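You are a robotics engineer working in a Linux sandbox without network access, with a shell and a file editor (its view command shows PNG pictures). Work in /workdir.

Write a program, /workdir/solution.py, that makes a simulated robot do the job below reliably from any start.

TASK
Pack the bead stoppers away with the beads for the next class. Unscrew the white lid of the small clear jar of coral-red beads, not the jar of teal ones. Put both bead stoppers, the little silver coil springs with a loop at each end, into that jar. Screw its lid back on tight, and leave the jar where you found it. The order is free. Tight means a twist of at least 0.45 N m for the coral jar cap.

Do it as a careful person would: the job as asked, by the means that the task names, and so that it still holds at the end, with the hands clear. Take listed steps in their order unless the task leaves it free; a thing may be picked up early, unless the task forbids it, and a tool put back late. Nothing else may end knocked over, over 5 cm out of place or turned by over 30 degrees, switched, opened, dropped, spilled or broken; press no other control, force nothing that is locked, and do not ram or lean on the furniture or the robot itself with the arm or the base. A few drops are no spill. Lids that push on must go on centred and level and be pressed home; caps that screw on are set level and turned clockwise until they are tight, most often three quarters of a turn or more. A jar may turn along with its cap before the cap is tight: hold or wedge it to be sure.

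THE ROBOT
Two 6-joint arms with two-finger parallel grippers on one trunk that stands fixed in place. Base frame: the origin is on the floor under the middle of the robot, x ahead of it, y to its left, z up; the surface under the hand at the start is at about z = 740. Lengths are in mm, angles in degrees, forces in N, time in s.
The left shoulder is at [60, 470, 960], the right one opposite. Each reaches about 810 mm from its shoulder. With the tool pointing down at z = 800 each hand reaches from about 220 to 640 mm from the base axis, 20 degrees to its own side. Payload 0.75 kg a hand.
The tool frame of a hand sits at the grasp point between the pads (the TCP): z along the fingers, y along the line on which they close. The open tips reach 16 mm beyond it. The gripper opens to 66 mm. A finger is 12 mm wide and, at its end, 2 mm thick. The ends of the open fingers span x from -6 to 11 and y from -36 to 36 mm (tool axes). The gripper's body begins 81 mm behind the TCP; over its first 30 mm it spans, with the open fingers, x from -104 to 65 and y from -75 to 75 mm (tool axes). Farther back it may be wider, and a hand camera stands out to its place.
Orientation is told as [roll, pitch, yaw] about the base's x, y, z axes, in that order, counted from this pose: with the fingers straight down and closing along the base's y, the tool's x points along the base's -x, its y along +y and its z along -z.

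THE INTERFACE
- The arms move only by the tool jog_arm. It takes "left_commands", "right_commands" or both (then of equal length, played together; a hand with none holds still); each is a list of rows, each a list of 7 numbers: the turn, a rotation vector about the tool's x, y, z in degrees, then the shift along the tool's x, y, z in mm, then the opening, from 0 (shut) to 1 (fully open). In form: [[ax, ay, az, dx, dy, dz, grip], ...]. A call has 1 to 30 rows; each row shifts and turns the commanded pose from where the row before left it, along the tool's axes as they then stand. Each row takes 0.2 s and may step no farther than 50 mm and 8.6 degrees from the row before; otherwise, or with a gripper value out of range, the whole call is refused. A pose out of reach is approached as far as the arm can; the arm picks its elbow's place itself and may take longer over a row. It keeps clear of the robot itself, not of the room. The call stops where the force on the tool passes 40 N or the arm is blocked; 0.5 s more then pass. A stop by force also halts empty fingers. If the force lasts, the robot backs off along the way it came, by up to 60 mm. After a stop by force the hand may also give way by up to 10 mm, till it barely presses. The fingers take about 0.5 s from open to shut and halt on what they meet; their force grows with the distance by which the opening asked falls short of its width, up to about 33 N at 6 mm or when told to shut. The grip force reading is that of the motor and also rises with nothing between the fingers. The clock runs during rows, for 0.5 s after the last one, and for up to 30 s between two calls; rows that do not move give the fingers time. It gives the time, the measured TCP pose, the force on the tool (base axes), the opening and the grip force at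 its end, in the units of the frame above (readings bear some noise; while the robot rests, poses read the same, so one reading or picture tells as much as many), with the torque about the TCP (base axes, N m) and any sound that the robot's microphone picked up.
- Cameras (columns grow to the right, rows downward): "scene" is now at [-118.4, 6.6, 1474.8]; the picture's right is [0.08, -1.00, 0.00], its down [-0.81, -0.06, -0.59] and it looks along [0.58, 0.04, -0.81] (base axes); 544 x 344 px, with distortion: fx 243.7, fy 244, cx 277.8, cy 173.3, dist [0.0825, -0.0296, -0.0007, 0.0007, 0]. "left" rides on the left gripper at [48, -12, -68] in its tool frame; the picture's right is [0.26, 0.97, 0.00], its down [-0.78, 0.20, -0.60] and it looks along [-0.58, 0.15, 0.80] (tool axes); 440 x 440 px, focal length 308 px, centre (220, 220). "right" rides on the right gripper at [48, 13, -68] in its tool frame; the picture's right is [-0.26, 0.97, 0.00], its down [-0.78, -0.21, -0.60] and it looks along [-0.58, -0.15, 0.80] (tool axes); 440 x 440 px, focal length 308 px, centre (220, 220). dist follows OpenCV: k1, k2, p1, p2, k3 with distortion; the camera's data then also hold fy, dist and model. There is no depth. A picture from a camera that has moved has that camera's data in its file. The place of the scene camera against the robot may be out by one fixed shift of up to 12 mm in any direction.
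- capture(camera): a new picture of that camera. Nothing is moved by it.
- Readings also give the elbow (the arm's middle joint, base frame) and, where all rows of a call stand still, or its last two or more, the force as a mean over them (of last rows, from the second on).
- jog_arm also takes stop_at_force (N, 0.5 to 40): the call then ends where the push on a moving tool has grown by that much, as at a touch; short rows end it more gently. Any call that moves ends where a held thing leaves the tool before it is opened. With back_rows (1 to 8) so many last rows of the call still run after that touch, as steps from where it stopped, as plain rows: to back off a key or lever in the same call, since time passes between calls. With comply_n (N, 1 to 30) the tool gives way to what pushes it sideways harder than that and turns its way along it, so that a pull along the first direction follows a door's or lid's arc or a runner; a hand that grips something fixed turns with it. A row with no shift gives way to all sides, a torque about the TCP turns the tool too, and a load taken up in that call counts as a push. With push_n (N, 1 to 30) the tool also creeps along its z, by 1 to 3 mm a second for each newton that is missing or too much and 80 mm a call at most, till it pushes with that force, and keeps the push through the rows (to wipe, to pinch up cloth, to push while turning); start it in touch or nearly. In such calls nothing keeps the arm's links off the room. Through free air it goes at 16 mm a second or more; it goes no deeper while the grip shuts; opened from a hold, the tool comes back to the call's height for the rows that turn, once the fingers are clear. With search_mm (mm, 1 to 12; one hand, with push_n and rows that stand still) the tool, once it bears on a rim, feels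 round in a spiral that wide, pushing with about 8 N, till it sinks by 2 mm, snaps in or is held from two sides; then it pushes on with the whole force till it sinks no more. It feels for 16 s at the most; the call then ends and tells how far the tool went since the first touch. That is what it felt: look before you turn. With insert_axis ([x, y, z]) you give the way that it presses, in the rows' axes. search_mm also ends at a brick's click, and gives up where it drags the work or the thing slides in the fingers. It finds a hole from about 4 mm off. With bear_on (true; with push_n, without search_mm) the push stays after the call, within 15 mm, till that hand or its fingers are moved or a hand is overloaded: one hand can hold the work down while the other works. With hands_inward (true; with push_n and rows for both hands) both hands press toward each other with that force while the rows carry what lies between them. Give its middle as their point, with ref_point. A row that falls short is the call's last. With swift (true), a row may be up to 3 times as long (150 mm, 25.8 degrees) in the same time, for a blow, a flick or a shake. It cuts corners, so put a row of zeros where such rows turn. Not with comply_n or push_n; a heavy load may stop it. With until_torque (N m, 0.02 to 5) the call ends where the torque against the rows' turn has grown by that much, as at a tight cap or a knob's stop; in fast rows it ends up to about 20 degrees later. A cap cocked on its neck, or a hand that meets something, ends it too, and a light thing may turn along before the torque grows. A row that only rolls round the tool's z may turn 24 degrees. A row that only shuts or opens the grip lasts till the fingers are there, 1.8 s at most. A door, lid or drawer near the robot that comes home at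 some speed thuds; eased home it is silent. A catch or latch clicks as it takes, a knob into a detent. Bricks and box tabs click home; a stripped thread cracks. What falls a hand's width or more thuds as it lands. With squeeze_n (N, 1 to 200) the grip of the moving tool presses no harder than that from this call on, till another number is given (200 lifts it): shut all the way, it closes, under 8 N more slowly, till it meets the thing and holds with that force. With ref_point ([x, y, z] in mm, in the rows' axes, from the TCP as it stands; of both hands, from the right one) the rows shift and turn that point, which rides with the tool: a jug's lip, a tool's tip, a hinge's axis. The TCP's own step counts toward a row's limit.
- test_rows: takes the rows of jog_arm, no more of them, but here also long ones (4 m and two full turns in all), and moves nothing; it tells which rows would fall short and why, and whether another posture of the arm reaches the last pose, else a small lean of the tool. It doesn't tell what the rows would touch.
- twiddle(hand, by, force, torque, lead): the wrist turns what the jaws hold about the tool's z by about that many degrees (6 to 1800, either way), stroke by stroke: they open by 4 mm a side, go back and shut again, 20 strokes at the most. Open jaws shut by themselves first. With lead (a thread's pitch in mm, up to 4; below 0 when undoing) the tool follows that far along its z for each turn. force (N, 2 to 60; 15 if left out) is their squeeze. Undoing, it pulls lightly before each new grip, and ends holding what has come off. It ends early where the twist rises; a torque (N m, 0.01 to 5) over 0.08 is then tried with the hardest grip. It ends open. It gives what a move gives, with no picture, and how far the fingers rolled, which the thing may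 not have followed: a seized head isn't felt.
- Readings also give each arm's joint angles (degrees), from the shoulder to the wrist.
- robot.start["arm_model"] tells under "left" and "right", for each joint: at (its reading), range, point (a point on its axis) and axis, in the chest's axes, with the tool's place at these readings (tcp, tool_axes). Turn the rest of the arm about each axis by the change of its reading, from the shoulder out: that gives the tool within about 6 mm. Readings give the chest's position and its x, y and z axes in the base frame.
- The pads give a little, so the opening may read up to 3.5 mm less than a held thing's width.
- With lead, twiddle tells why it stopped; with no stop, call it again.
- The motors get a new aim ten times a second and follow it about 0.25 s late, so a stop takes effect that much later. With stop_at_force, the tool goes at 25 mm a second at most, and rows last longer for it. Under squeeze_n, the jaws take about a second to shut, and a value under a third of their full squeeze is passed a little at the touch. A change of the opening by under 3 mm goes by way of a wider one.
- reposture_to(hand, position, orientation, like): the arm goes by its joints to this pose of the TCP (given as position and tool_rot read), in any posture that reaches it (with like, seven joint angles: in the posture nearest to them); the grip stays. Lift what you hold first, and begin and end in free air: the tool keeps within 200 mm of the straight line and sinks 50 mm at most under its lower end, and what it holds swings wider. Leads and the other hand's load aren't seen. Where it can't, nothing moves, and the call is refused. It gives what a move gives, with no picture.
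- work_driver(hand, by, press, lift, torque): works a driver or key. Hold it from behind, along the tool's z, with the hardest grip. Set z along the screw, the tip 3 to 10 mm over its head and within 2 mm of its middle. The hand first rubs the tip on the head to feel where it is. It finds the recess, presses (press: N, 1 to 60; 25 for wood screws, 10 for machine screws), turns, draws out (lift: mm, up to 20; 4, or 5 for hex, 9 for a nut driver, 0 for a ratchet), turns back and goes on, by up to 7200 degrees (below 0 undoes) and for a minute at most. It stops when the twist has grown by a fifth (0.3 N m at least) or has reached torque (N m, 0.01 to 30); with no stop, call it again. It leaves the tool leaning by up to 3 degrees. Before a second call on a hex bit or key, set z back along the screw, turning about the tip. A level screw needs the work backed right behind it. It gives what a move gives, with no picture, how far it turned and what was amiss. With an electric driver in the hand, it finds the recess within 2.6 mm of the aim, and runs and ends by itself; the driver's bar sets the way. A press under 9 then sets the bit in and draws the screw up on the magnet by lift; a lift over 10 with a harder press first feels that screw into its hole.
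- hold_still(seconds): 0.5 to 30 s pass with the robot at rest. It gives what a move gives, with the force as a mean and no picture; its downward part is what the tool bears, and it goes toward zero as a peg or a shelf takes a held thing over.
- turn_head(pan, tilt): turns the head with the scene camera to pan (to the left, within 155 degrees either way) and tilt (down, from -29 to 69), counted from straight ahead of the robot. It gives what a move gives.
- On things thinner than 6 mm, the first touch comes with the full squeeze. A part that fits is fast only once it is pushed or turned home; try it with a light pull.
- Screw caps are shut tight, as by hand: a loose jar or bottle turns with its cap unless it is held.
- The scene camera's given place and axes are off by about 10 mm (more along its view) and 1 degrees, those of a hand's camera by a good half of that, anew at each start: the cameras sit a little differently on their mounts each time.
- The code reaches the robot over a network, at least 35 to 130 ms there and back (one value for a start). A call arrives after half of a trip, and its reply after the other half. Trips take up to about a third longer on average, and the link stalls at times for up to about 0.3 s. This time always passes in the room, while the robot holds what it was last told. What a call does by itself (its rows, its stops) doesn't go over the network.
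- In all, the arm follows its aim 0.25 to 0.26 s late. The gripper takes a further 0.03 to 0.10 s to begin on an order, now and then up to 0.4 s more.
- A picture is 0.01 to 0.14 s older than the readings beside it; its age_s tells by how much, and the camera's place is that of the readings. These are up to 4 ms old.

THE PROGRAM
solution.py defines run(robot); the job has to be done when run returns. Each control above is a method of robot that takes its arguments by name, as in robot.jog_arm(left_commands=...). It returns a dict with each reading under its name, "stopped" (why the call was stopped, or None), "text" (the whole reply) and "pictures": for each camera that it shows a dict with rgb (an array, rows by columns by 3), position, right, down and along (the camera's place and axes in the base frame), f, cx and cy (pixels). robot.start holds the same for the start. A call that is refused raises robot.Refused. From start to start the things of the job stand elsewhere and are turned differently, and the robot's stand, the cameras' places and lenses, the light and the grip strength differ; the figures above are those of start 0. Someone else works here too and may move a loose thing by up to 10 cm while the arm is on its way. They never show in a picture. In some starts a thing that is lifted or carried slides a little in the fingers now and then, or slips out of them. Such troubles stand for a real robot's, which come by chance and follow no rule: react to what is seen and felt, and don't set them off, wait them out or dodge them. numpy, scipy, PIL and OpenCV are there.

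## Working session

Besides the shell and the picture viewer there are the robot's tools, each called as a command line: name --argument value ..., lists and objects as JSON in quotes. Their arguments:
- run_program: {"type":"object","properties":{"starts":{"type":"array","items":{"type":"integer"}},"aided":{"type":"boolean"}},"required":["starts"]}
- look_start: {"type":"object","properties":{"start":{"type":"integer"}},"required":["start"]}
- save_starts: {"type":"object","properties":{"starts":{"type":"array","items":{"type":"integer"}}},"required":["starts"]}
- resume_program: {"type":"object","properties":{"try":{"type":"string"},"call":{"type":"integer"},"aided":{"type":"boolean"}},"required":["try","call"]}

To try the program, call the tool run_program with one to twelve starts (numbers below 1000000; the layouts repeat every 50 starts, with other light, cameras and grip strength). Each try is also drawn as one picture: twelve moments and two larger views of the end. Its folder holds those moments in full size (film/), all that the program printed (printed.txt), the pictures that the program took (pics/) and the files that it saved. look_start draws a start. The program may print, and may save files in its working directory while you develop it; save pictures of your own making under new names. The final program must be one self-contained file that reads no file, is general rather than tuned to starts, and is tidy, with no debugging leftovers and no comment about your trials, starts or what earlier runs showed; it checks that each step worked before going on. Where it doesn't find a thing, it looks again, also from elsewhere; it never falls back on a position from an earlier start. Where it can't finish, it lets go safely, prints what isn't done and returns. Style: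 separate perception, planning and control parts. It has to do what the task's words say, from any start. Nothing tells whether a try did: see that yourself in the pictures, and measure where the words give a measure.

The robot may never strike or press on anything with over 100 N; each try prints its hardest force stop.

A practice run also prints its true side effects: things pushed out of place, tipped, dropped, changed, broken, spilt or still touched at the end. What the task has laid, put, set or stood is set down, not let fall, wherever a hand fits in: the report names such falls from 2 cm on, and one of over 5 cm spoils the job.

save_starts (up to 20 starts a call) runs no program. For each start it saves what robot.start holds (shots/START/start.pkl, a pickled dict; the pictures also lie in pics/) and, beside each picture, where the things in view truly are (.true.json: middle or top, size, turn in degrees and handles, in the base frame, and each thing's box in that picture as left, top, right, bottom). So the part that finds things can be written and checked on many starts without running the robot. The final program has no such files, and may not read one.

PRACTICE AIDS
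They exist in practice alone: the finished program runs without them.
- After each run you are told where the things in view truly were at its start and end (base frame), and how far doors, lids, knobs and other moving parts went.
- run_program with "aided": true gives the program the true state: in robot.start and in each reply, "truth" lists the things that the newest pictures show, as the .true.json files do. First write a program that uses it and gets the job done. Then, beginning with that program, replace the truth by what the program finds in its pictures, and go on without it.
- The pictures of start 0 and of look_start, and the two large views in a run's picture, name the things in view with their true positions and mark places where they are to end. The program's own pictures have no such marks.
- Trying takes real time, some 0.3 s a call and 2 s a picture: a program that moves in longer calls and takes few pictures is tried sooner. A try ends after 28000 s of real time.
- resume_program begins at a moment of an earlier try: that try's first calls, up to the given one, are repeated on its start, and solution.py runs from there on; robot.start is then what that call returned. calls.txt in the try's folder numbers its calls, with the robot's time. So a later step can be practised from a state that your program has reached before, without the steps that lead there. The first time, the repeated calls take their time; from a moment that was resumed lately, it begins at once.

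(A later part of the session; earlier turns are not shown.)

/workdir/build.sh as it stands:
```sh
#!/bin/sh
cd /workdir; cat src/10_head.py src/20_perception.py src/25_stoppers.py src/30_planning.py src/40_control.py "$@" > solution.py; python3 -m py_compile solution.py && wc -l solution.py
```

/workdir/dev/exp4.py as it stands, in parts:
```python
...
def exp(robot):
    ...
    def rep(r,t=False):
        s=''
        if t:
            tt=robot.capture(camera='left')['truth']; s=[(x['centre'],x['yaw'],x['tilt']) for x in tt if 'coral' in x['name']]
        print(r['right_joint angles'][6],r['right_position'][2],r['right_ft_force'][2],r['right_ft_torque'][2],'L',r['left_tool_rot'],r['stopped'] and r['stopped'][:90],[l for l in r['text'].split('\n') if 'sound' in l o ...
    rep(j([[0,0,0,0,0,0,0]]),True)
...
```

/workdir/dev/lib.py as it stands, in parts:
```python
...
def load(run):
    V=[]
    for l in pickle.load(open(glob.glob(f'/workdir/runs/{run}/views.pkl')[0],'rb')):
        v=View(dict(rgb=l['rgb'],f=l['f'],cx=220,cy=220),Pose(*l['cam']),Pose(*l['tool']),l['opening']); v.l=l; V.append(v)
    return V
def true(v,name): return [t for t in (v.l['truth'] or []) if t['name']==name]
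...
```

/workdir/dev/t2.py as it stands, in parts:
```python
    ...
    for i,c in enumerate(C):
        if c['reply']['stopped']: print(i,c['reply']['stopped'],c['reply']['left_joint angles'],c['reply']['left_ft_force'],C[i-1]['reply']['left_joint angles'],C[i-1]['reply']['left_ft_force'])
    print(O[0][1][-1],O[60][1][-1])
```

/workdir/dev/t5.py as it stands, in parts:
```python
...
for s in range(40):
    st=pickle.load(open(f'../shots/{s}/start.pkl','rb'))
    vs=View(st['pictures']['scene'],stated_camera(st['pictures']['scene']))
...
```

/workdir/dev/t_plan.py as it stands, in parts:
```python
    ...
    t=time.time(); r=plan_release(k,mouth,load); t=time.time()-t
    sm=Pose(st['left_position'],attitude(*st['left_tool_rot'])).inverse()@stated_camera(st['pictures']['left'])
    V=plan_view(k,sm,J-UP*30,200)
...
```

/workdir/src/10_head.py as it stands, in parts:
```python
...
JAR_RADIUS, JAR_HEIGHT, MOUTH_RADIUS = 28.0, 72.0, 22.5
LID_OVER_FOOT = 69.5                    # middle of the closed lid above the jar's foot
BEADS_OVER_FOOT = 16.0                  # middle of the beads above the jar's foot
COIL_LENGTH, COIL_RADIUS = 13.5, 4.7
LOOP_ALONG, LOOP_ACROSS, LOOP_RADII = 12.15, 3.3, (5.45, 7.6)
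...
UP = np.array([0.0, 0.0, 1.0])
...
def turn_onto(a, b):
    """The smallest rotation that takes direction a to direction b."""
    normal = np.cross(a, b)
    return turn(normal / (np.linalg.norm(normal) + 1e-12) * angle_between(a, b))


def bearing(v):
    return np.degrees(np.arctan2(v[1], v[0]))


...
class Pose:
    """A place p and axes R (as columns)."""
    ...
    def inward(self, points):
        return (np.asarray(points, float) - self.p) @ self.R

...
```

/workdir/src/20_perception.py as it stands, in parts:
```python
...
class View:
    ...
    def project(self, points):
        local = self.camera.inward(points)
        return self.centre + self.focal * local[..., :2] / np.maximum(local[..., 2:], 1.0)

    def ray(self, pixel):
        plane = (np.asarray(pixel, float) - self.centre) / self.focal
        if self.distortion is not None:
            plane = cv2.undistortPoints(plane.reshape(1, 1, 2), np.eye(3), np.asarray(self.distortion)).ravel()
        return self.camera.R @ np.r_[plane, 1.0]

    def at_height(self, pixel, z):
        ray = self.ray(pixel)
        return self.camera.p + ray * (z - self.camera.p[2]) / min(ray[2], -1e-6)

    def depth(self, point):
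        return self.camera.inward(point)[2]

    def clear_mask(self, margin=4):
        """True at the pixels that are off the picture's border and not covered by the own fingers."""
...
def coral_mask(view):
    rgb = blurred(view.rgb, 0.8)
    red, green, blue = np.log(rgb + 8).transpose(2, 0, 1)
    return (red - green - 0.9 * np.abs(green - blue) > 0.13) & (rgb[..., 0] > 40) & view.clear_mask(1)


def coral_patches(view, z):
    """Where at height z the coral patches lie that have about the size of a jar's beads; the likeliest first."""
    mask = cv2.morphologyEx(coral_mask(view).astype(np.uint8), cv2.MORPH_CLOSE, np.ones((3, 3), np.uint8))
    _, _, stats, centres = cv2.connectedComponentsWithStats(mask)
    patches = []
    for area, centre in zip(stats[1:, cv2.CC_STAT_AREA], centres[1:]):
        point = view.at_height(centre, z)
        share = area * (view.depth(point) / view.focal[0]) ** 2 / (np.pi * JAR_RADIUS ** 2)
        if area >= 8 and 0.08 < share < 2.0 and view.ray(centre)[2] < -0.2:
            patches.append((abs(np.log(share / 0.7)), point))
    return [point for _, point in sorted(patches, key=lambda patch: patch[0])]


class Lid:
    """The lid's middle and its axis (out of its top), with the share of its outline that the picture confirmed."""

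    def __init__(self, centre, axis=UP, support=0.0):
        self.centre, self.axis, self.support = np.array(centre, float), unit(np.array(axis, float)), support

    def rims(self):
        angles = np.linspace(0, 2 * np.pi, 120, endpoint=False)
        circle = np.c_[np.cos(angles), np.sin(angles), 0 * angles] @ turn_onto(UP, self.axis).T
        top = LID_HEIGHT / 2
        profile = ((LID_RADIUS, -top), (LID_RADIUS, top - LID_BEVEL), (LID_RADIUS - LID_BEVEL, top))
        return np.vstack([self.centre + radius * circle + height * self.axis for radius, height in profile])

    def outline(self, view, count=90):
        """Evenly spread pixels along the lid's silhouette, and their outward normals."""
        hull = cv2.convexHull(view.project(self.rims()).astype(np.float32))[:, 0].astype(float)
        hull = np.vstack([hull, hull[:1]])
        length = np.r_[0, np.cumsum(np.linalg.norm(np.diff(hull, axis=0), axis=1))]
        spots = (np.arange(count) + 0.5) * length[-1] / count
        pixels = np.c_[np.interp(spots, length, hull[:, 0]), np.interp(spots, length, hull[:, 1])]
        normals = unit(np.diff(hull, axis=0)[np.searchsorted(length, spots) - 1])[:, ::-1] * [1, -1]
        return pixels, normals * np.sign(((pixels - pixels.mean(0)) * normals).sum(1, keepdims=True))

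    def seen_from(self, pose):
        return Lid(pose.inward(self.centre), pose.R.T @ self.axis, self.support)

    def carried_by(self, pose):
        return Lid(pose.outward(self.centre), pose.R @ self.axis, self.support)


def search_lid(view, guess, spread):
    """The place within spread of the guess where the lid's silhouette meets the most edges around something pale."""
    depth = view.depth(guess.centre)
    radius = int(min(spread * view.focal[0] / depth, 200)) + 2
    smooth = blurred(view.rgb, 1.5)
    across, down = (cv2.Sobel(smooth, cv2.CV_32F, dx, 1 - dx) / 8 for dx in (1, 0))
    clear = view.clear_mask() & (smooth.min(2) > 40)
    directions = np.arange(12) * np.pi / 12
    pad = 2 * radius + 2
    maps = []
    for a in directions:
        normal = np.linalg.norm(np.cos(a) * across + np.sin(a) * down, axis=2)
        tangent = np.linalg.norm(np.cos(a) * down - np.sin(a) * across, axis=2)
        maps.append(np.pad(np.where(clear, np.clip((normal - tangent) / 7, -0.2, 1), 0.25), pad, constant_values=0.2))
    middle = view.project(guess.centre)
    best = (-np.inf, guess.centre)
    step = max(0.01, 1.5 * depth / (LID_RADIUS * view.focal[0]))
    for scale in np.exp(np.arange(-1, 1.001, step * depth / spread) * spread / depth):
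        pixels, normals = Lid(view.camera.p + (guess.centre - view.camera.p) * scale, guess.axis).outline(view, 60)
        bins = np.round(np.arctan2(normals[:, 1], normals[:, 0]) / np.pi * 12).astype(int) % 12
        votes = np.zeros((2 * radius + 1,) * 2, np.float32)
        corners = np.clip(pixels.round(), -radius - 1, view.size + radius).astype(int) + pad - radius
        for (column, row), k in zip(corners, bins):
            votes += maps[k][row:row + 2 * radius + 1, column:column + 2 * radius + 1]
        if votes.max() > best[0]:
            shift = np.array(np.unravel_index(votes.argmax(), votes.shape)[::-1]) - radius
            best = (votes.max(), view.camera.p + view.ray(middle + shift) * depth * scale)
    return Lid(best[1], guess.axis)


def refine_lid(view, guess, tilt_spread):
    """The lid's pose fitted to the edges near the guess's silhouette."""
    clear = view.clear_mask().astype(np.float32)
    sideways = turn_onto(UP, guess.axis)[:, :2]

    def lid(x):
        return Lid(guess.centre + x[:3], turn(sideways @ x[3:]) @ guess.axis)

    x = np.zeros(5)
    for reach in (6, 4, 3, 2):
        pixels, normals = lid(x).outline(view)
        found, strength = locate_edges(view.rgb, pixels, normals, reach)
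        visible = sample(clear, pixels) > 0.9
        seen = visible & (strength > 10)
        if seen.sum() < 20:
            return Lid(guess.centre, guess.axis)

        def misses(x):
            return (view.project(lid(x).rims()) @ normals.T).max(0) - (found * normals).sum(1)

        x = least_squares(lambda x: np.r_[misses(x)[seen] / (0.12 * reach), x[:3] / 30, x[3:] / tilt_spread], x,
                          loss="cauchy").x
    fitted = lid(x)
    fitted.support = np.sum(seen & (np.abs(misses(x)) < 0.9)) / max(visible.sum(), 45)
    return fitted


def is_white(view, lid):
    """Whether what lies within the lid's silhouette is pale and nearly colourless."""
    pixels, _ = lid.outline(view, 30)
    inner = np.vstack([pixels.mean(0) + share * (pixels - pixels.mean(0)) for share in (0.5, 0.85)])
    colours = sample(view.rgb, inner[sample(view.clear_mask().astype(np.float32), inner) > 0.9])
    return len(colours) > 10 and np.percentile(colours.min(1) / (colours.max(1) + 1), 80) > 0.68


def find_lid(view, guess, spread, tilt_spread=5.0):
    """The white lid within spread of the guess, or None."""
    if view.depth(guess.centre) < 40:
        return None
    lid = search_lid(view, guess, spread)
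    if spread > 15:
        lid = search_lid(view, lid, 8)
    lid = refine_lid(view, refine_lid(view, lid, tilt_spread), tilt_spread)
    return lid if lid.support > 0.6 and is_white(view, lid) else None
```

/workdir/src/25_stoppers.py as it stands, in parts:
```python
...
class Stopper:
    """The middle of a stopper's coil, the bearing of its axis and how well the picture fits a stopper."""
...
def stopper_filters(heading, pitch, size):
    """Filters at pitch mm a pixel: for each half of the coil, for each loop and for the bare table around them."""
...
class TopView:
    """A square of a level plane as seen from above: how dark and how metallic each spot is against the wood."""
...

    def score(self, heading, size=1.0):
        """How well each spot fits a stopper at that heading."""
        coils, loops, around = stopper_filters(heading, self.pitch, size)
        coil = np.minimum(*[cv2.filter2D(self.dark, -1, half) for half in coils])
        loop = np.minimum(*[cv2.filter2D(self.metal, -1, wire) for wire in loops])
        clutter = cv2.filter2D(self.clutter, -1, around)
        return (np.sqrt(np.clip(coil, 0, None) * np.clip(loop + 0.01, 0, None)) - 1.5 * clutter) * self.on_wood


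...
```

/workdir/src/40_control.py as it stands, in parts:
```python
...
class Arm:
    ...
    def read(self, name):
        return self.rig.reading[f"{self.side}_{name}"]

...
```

View /workdir/pics/m.png

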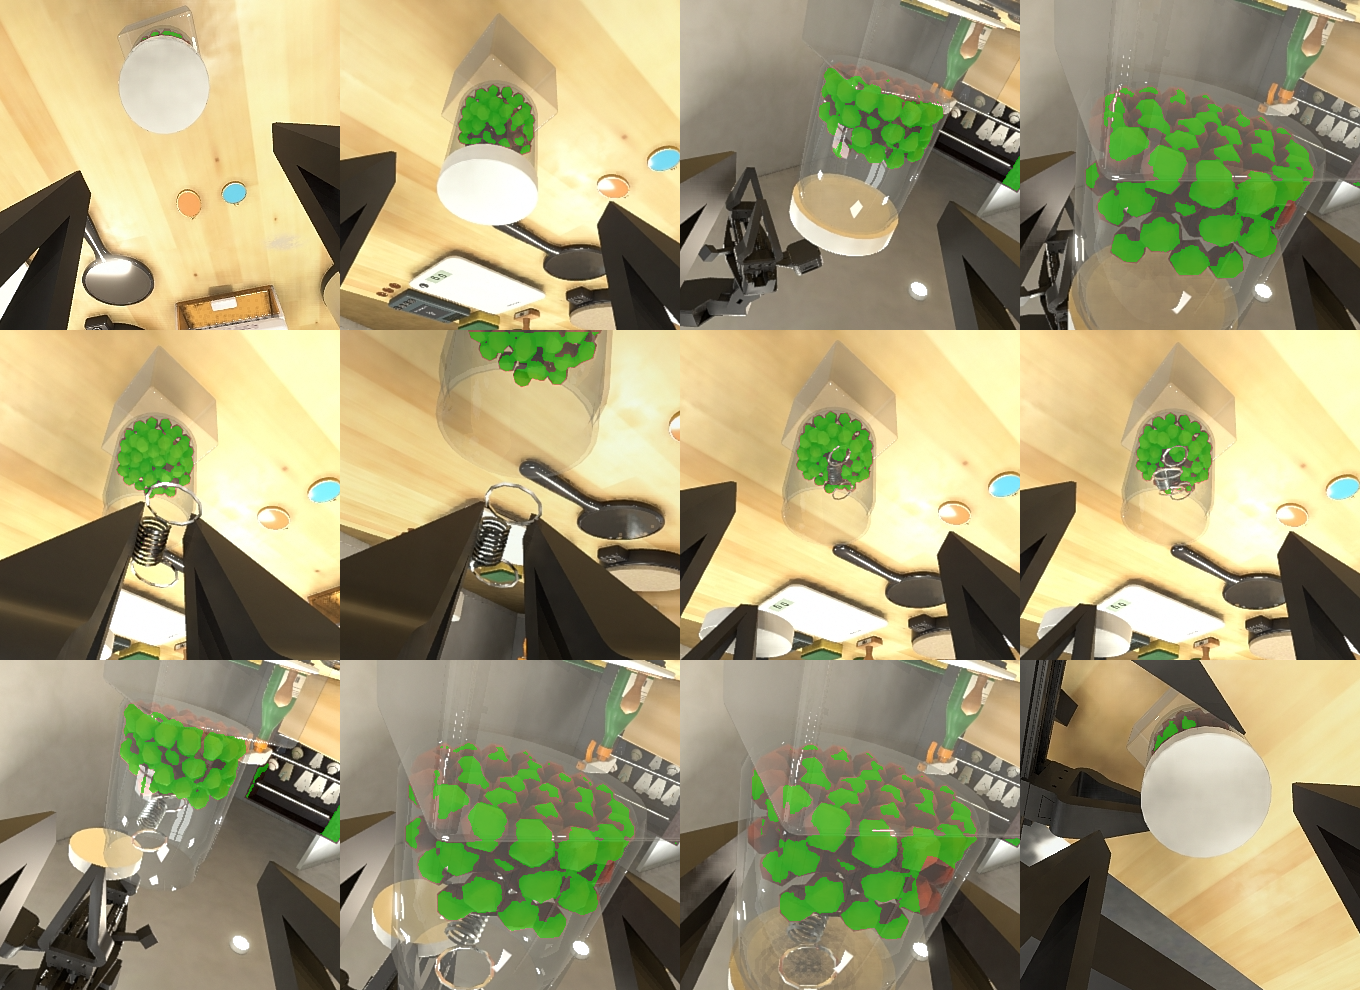

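```bash
cd /workdir && python3 - <<'E'
import pickle,numpy as np
np.set_printoptions(suppress=True,precision=0)
A=np.array([[*st['left_position'],*st['right_position'],*st['head pan, tilt'],st['left_joint angles'][6],st['right_joint angles'][6]] for st in (pickle.load(open(f'shots/{s}/start.pkl','rb')) for s in range(40))])
print(A.min(0),A.max(0))

s=open('src/20_perception.py').read()
a=s.index("def coral_patches"); b=s.index("class Lid:")
s=s[:a]+'''def coral_patches(view, z):
    """The coral patches that have about the size of a jar's beads, as place at height z and pixels; likeliest first."""
    mask = cv2.morphologyEx(coral_mask(view).astype(np.uint8), cv2.MORPH_CLOSE, np.ones((5, 5), np.uint8))
    count, labels, stats, centres = cv2.connectedComponentsWithStats(mask)
    patches = []
    for label in range(1, count):
        area, point = stats[label, cv2.CC_STAT_AREA], view.at_height(centres[label], z)
        share = area * (view.depth(point) / view.focal[0]) ** 2 / (np.pi * JAR_RADIUS ** 2)
        if area >= 8 and 0.08 < share < 2.0 and view.ray(centres[label])[2] < -0.2:
            patches.append((abs(np.log(share / 0.7)), point, np.argwhere(labels == label)[:, ::-1]))
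    return [patch[1:] for patch in sorted(patches, key=lambda patch: patch[0])]


def ring(radius, count=48):
    angles = np.linspace(0, 2 * np.pi, count, endpoint=False)
    return radius * np.c_[np.cos(angles), np.sin(angles), np.zeros(count)]


def locate_beads(view, guess, spread):
    """The middle of the beads, at the guess's height, from the sides and the foot of their patch; None if unseen."""
    near = [patch for patch in coral_patches(view, guess[2]) if np.linalg.norm(patch[0] - guess) < spread]
    if not near:
        return None
    start, pixels = max(near, key=lambda patch: len(patch[1]))
    down = bearing(view.project(start - UP * 10) - view.project(start))
    angles = np.radians(down + np.arange(-100, 101, 10))
    directions = np.array([np.cos(angles), np.sin(angles)])
    column = np.vstack([ring(BEADS_RADIUS) + UP * height for height in (-9, 7)])

    def misses(shift):
        return (view.project(column + start + [*shift, 0]) @ directions).max(0) - (pixels @ directions).max(0)

    fit = least_squares(misses, [0, 0], loss="soft_l1")
    scatter = np.median(np.abs(fit.fun)) * view.depth(start) / view.focal[0]
    return start + [*fit.x, 0] if scatter < 3 else None


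def metal_area(view, beads):
    """How many square mm within the open jar are grey, unlike the beads and the wood behind them."""
    def covered(radius):
        hull = view.project(np.vstack([ring(radius) + beads + UP * height for height in (8, 40)]))
        mask = np.zeros(view.rgb.shape[:2], np.uint8)
        return cv2.fillConvexPoly(mask, cv2.convexHull(hull.round().astype(np.int32)), 1) > 0

    greyness = (view.rgb[..., 2] + 8) / (view.rgb[..., 0] + 8)
    clear = view.clear_mask()
    wood = np.median(greyness[covered(JAR_RADIUS + 30) & ~covered(JAR_RADIUS + 8) & clear])
    grey = covered(BEADS_RADIUS - 1) & clear & (greyness > wood + 0.5 * (1 - wood))
    return grey.sum() * (view.depth(beads + UP * 20) / view.focal[0]) ** 2


'''+s[b:]
s=s.replace('''        angles = np.linspace(0, 2 * np.pi, 120, endpoint=False)
        circle = np.c_[np.cos(angles), np.sin(angles), 0 * angles] @ turn_onto(UP, self.axis).T
''','''        circle = ring(1.0, 120) @ turn_onto(UP, self.axis).T
''')
s=s.replace('''    """The place within spread of the guess where the lid's silhouette meets the most edges around something pale."""''','''    """For each distance, the place within spread of the guess where the lid's silhouette meets the most edges; the
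    best first."""''')
s=s.replace("    best = (-np.inf, guess.centre)\n","    places = []\n")
a=s.index("        if votes.max() > best[0]:"); b=s.index("def refine_lid")
s=s[:a]+'''        shift = np.array(np.unravel_index(votes.argmax(), votes.shape)[::-1]) - radius
        places.append((votes.max(), view.camera.p + view.ray(middle + shift) * depth * scale))
    return [Lid(centre, guess.axis) for _, centre in sorted(places, key=lambda place: -place[0])]


'''+s[b:]
a=s.index("    lid = search_lid(view, guess, spread)\n")
s=s[:a]+'''    if spread > 15:
        guess, spread = search_lid(view, guess, spread)[0], 8
    fits = [refine_lid(view, start, tilt_spread) for start in search_lid(view, guess, spread)[:3] + [guess]]
    lid = refine_lid(view, max(fits, key=lambda fit: fit.support), tilt_spread)
    return lid if lid.support > 0.6 and is_white(view, lid) else None
'''
open('src/20_perception.py','w').write(s)

s=open('src/10_head.py').read()
s=s.replace("BEADS_OVER_FOOT = 16.0                  # middle of the beads above the jar's foot\n","BEADS_RADIUS, BEADS_UNDER_LID = 24.5, 53.0\n")
s=s.replace("LID_OVER_FOOT = 69.5                    # middle of the closed lid above the jar's foot\n","RIM_OVER_LID = 2.5                      # heights on the jar count from the middle of the closed lid\n")
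open('src/10_head.py','w').write(s)

s=open('src/25_stoppers.py').read()
a=s.index("    def score(self")
s=s[:a]+'''    def score(self, heading, size=1.0, alone=False):
        """How well each spot fits a stopper at that heading; with alone, one that has bare table all around it."""
        coils, loops, around = stopper_filters(heading, self.pitch, size)
        coil = np.minimum(*[cv2.filter2D(self.dark, -1, half) for half in coils])
        loop = np.minimum(*[cv2.filter2D(self.metal, -1, wire) for wire in loops])
        score = np.sqrt(np.clip(coil, 0, None) * np.clip(loop + 0.01, 0, None))
        return (score - 1.5 * cv2.filter2D(self.clutter, -1, around) if alone else score) * self.on_wood


def find_stoppers(view, centre, half_width, least_score, alone=True):
    """The stoppers that lie in a square about centre, at its height; the clearest first."""
    top = TopView(view, centre, half_width + 25, 1.0 if half_width > 70 else 0.6)
    headings = np.arange(0, 360, 15)
    scores = np.array([top.score(heading, alone=alone) for heading in headings])
    best, found = scores.max(0) * (np.abs(top.points - centre).max(2) <= half_width), []
    while best.max() > least_score:
        spot = np.unravel_index(best.argmax(), best.shape)
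        found.append(Stopper(top.points[spot], headings[scores[(slice(None), *spot)].argmax()], best[spot]))
        best[np.linalg.norm(top.points - top.points[spot], axis=2) < 20] = 0
    return found


def track_stopper(view, guess, spread):
    """The stopper near the guess in a close picture, with its distance taken from its size; None if it isn't there."""
    found = find_stoppers(view, guess.centre, spread, 0.07, alone=False)
    if not found:
        return None
    top = TopView(view, found[0].centre, 34, 0.4)
    near = np.linalg.norm(top.points - found[0].centre, axis=2) < 5

    def fit(heading, size):
        score = top.score(heading, size) * near
        return score.max(), heading, size, top.points[np.unravel_index(score.argmax(), score.shape)]

    score, heading, size, point = fit(found[0].heading, 1.0)
    for sizes, turns in ((np.arange(0.86, 1.15, 0.04), (-9, 0, 9)), (np.arange(0.97, 1.035, 0.01), (-3, 0, 3))):
        score, heading, size, point = max((fit(heading + a, size * b) for a in turns for b in sizes), key=lambda f: f[0])
    return Stopper(view.camera.p + (point - view.camera.p) / size, heading, score) if score > 0.11 else None
'''
open('src/25_stoppers.py','w').write(s)
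E
cat > dev/t6.py <<'E'
from lib import *
V=load('008_start0'); lid=np.array([350,-150,869.5])+[-5.5,-4.7,2.9]
v=V[1]; t=time.time(); l=find_lid(v,Lid(lid+[20,20,0]),45); print(time.time()-t,l.centre-lid)
h=l.seen_from(v.tool); lean=turn_onto(l.axis,UP); v.tool=Pose(v.tool.p,lean@v.tool.R); v.camera=Pose(v.tool.p+lean@(v.camera.p-v.tool.p),lean@v.camera.R)
for i in (1,19,24,30,35):
    v=V[i]; b=locate_beads(v,lid-UP*53,60); print(i,b-lid,round(metal_area(v,b)),true(v,'coral bead jar')[0]['centre'],v.l['lean'][2,:2]*57.3)
for i in (15,16,17,26,27,28):
    v=V[i]; c=np.array([418,144,745] if i<20 else [439,37,745])+[-5,-4,6.]; t=time.time(); s=track_stopper(v,Stopper(c,0,0),15); print(i,s and (s.centre,v.tool.inward(s.centre),s.heading,round(s.score,2)),round(time.time()-t,1))
v=V[42]; t=time.time(); l=find_lid(v,Lid(np.array([350,-150,869.5])+[3.1,4.9,12.6]),6); print(l.centre,l.support,time.time()-t)
E
cd dev; python3 t6.py
```

```text
[ 262.   11. 1057.  260. -330. 1058.  -29.   42.   50.   22.] [ 327.  172. 1103.  400.  -78. 1158.   23.   65.   63.   61.]
1.1550118923187256 [ 0.2 -3.3  2.3]
1 [ -1.6   2.5 -53. ] 1221 [350.0, -150.0, 836.0] [0. 0.]
19 [ -2.9   0.7 -53. ] 76 [349.0, -151.0, 836.0] [-0.5  2.1]
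24 [ -2.7   0.  -53. ] 109 [349.0, -151.0, 836.0] [-0.5  2.1]
30 [ -2.9   0.6 -53. ] 157 [349.0, -151.0, 836.0] [-0.5  2.1]
35 [ -3.    0.6 -53. ] 221 [349.0, -151.0, 836.0] [-0.5  2.1]
15 (array([412.5, 136.7, 752.2]), array([ 1.8,  1.1, 57.2]), np.int64(3), np.float32(0.19)) 0.8
16 (array([412.7, 137.1, 752. ]), array([ 2. , -0.5, 34.1]), np.int64(3), np.float32(0.19)) 0.7
17 (array([413.9, 137.6, 748.8]), array([0.2, 0.1, 9.3]), np.int64(3), np.float32(0.18)) 0.7
26 (array([432.7,  36.1, 754.7]), array([ 7.2, -0.6, 58.4]), np.int64(267), np.float32(0.21)) 0.7
27 (array([432.8,  36.9, 754. ]), array([ 3.3,  0.1, 33.1]), np.int64(267), np.float32(0.17)) 0.7
28 (array([432.9,  36.5, 751.7]), array([ 2.2,  0.3, 10.4]), np.int64(267), np.float32(0.16)) 0.7
[ 351.9 -145.6  882.6] 0.7111111111111111 0.6816880702972412
```

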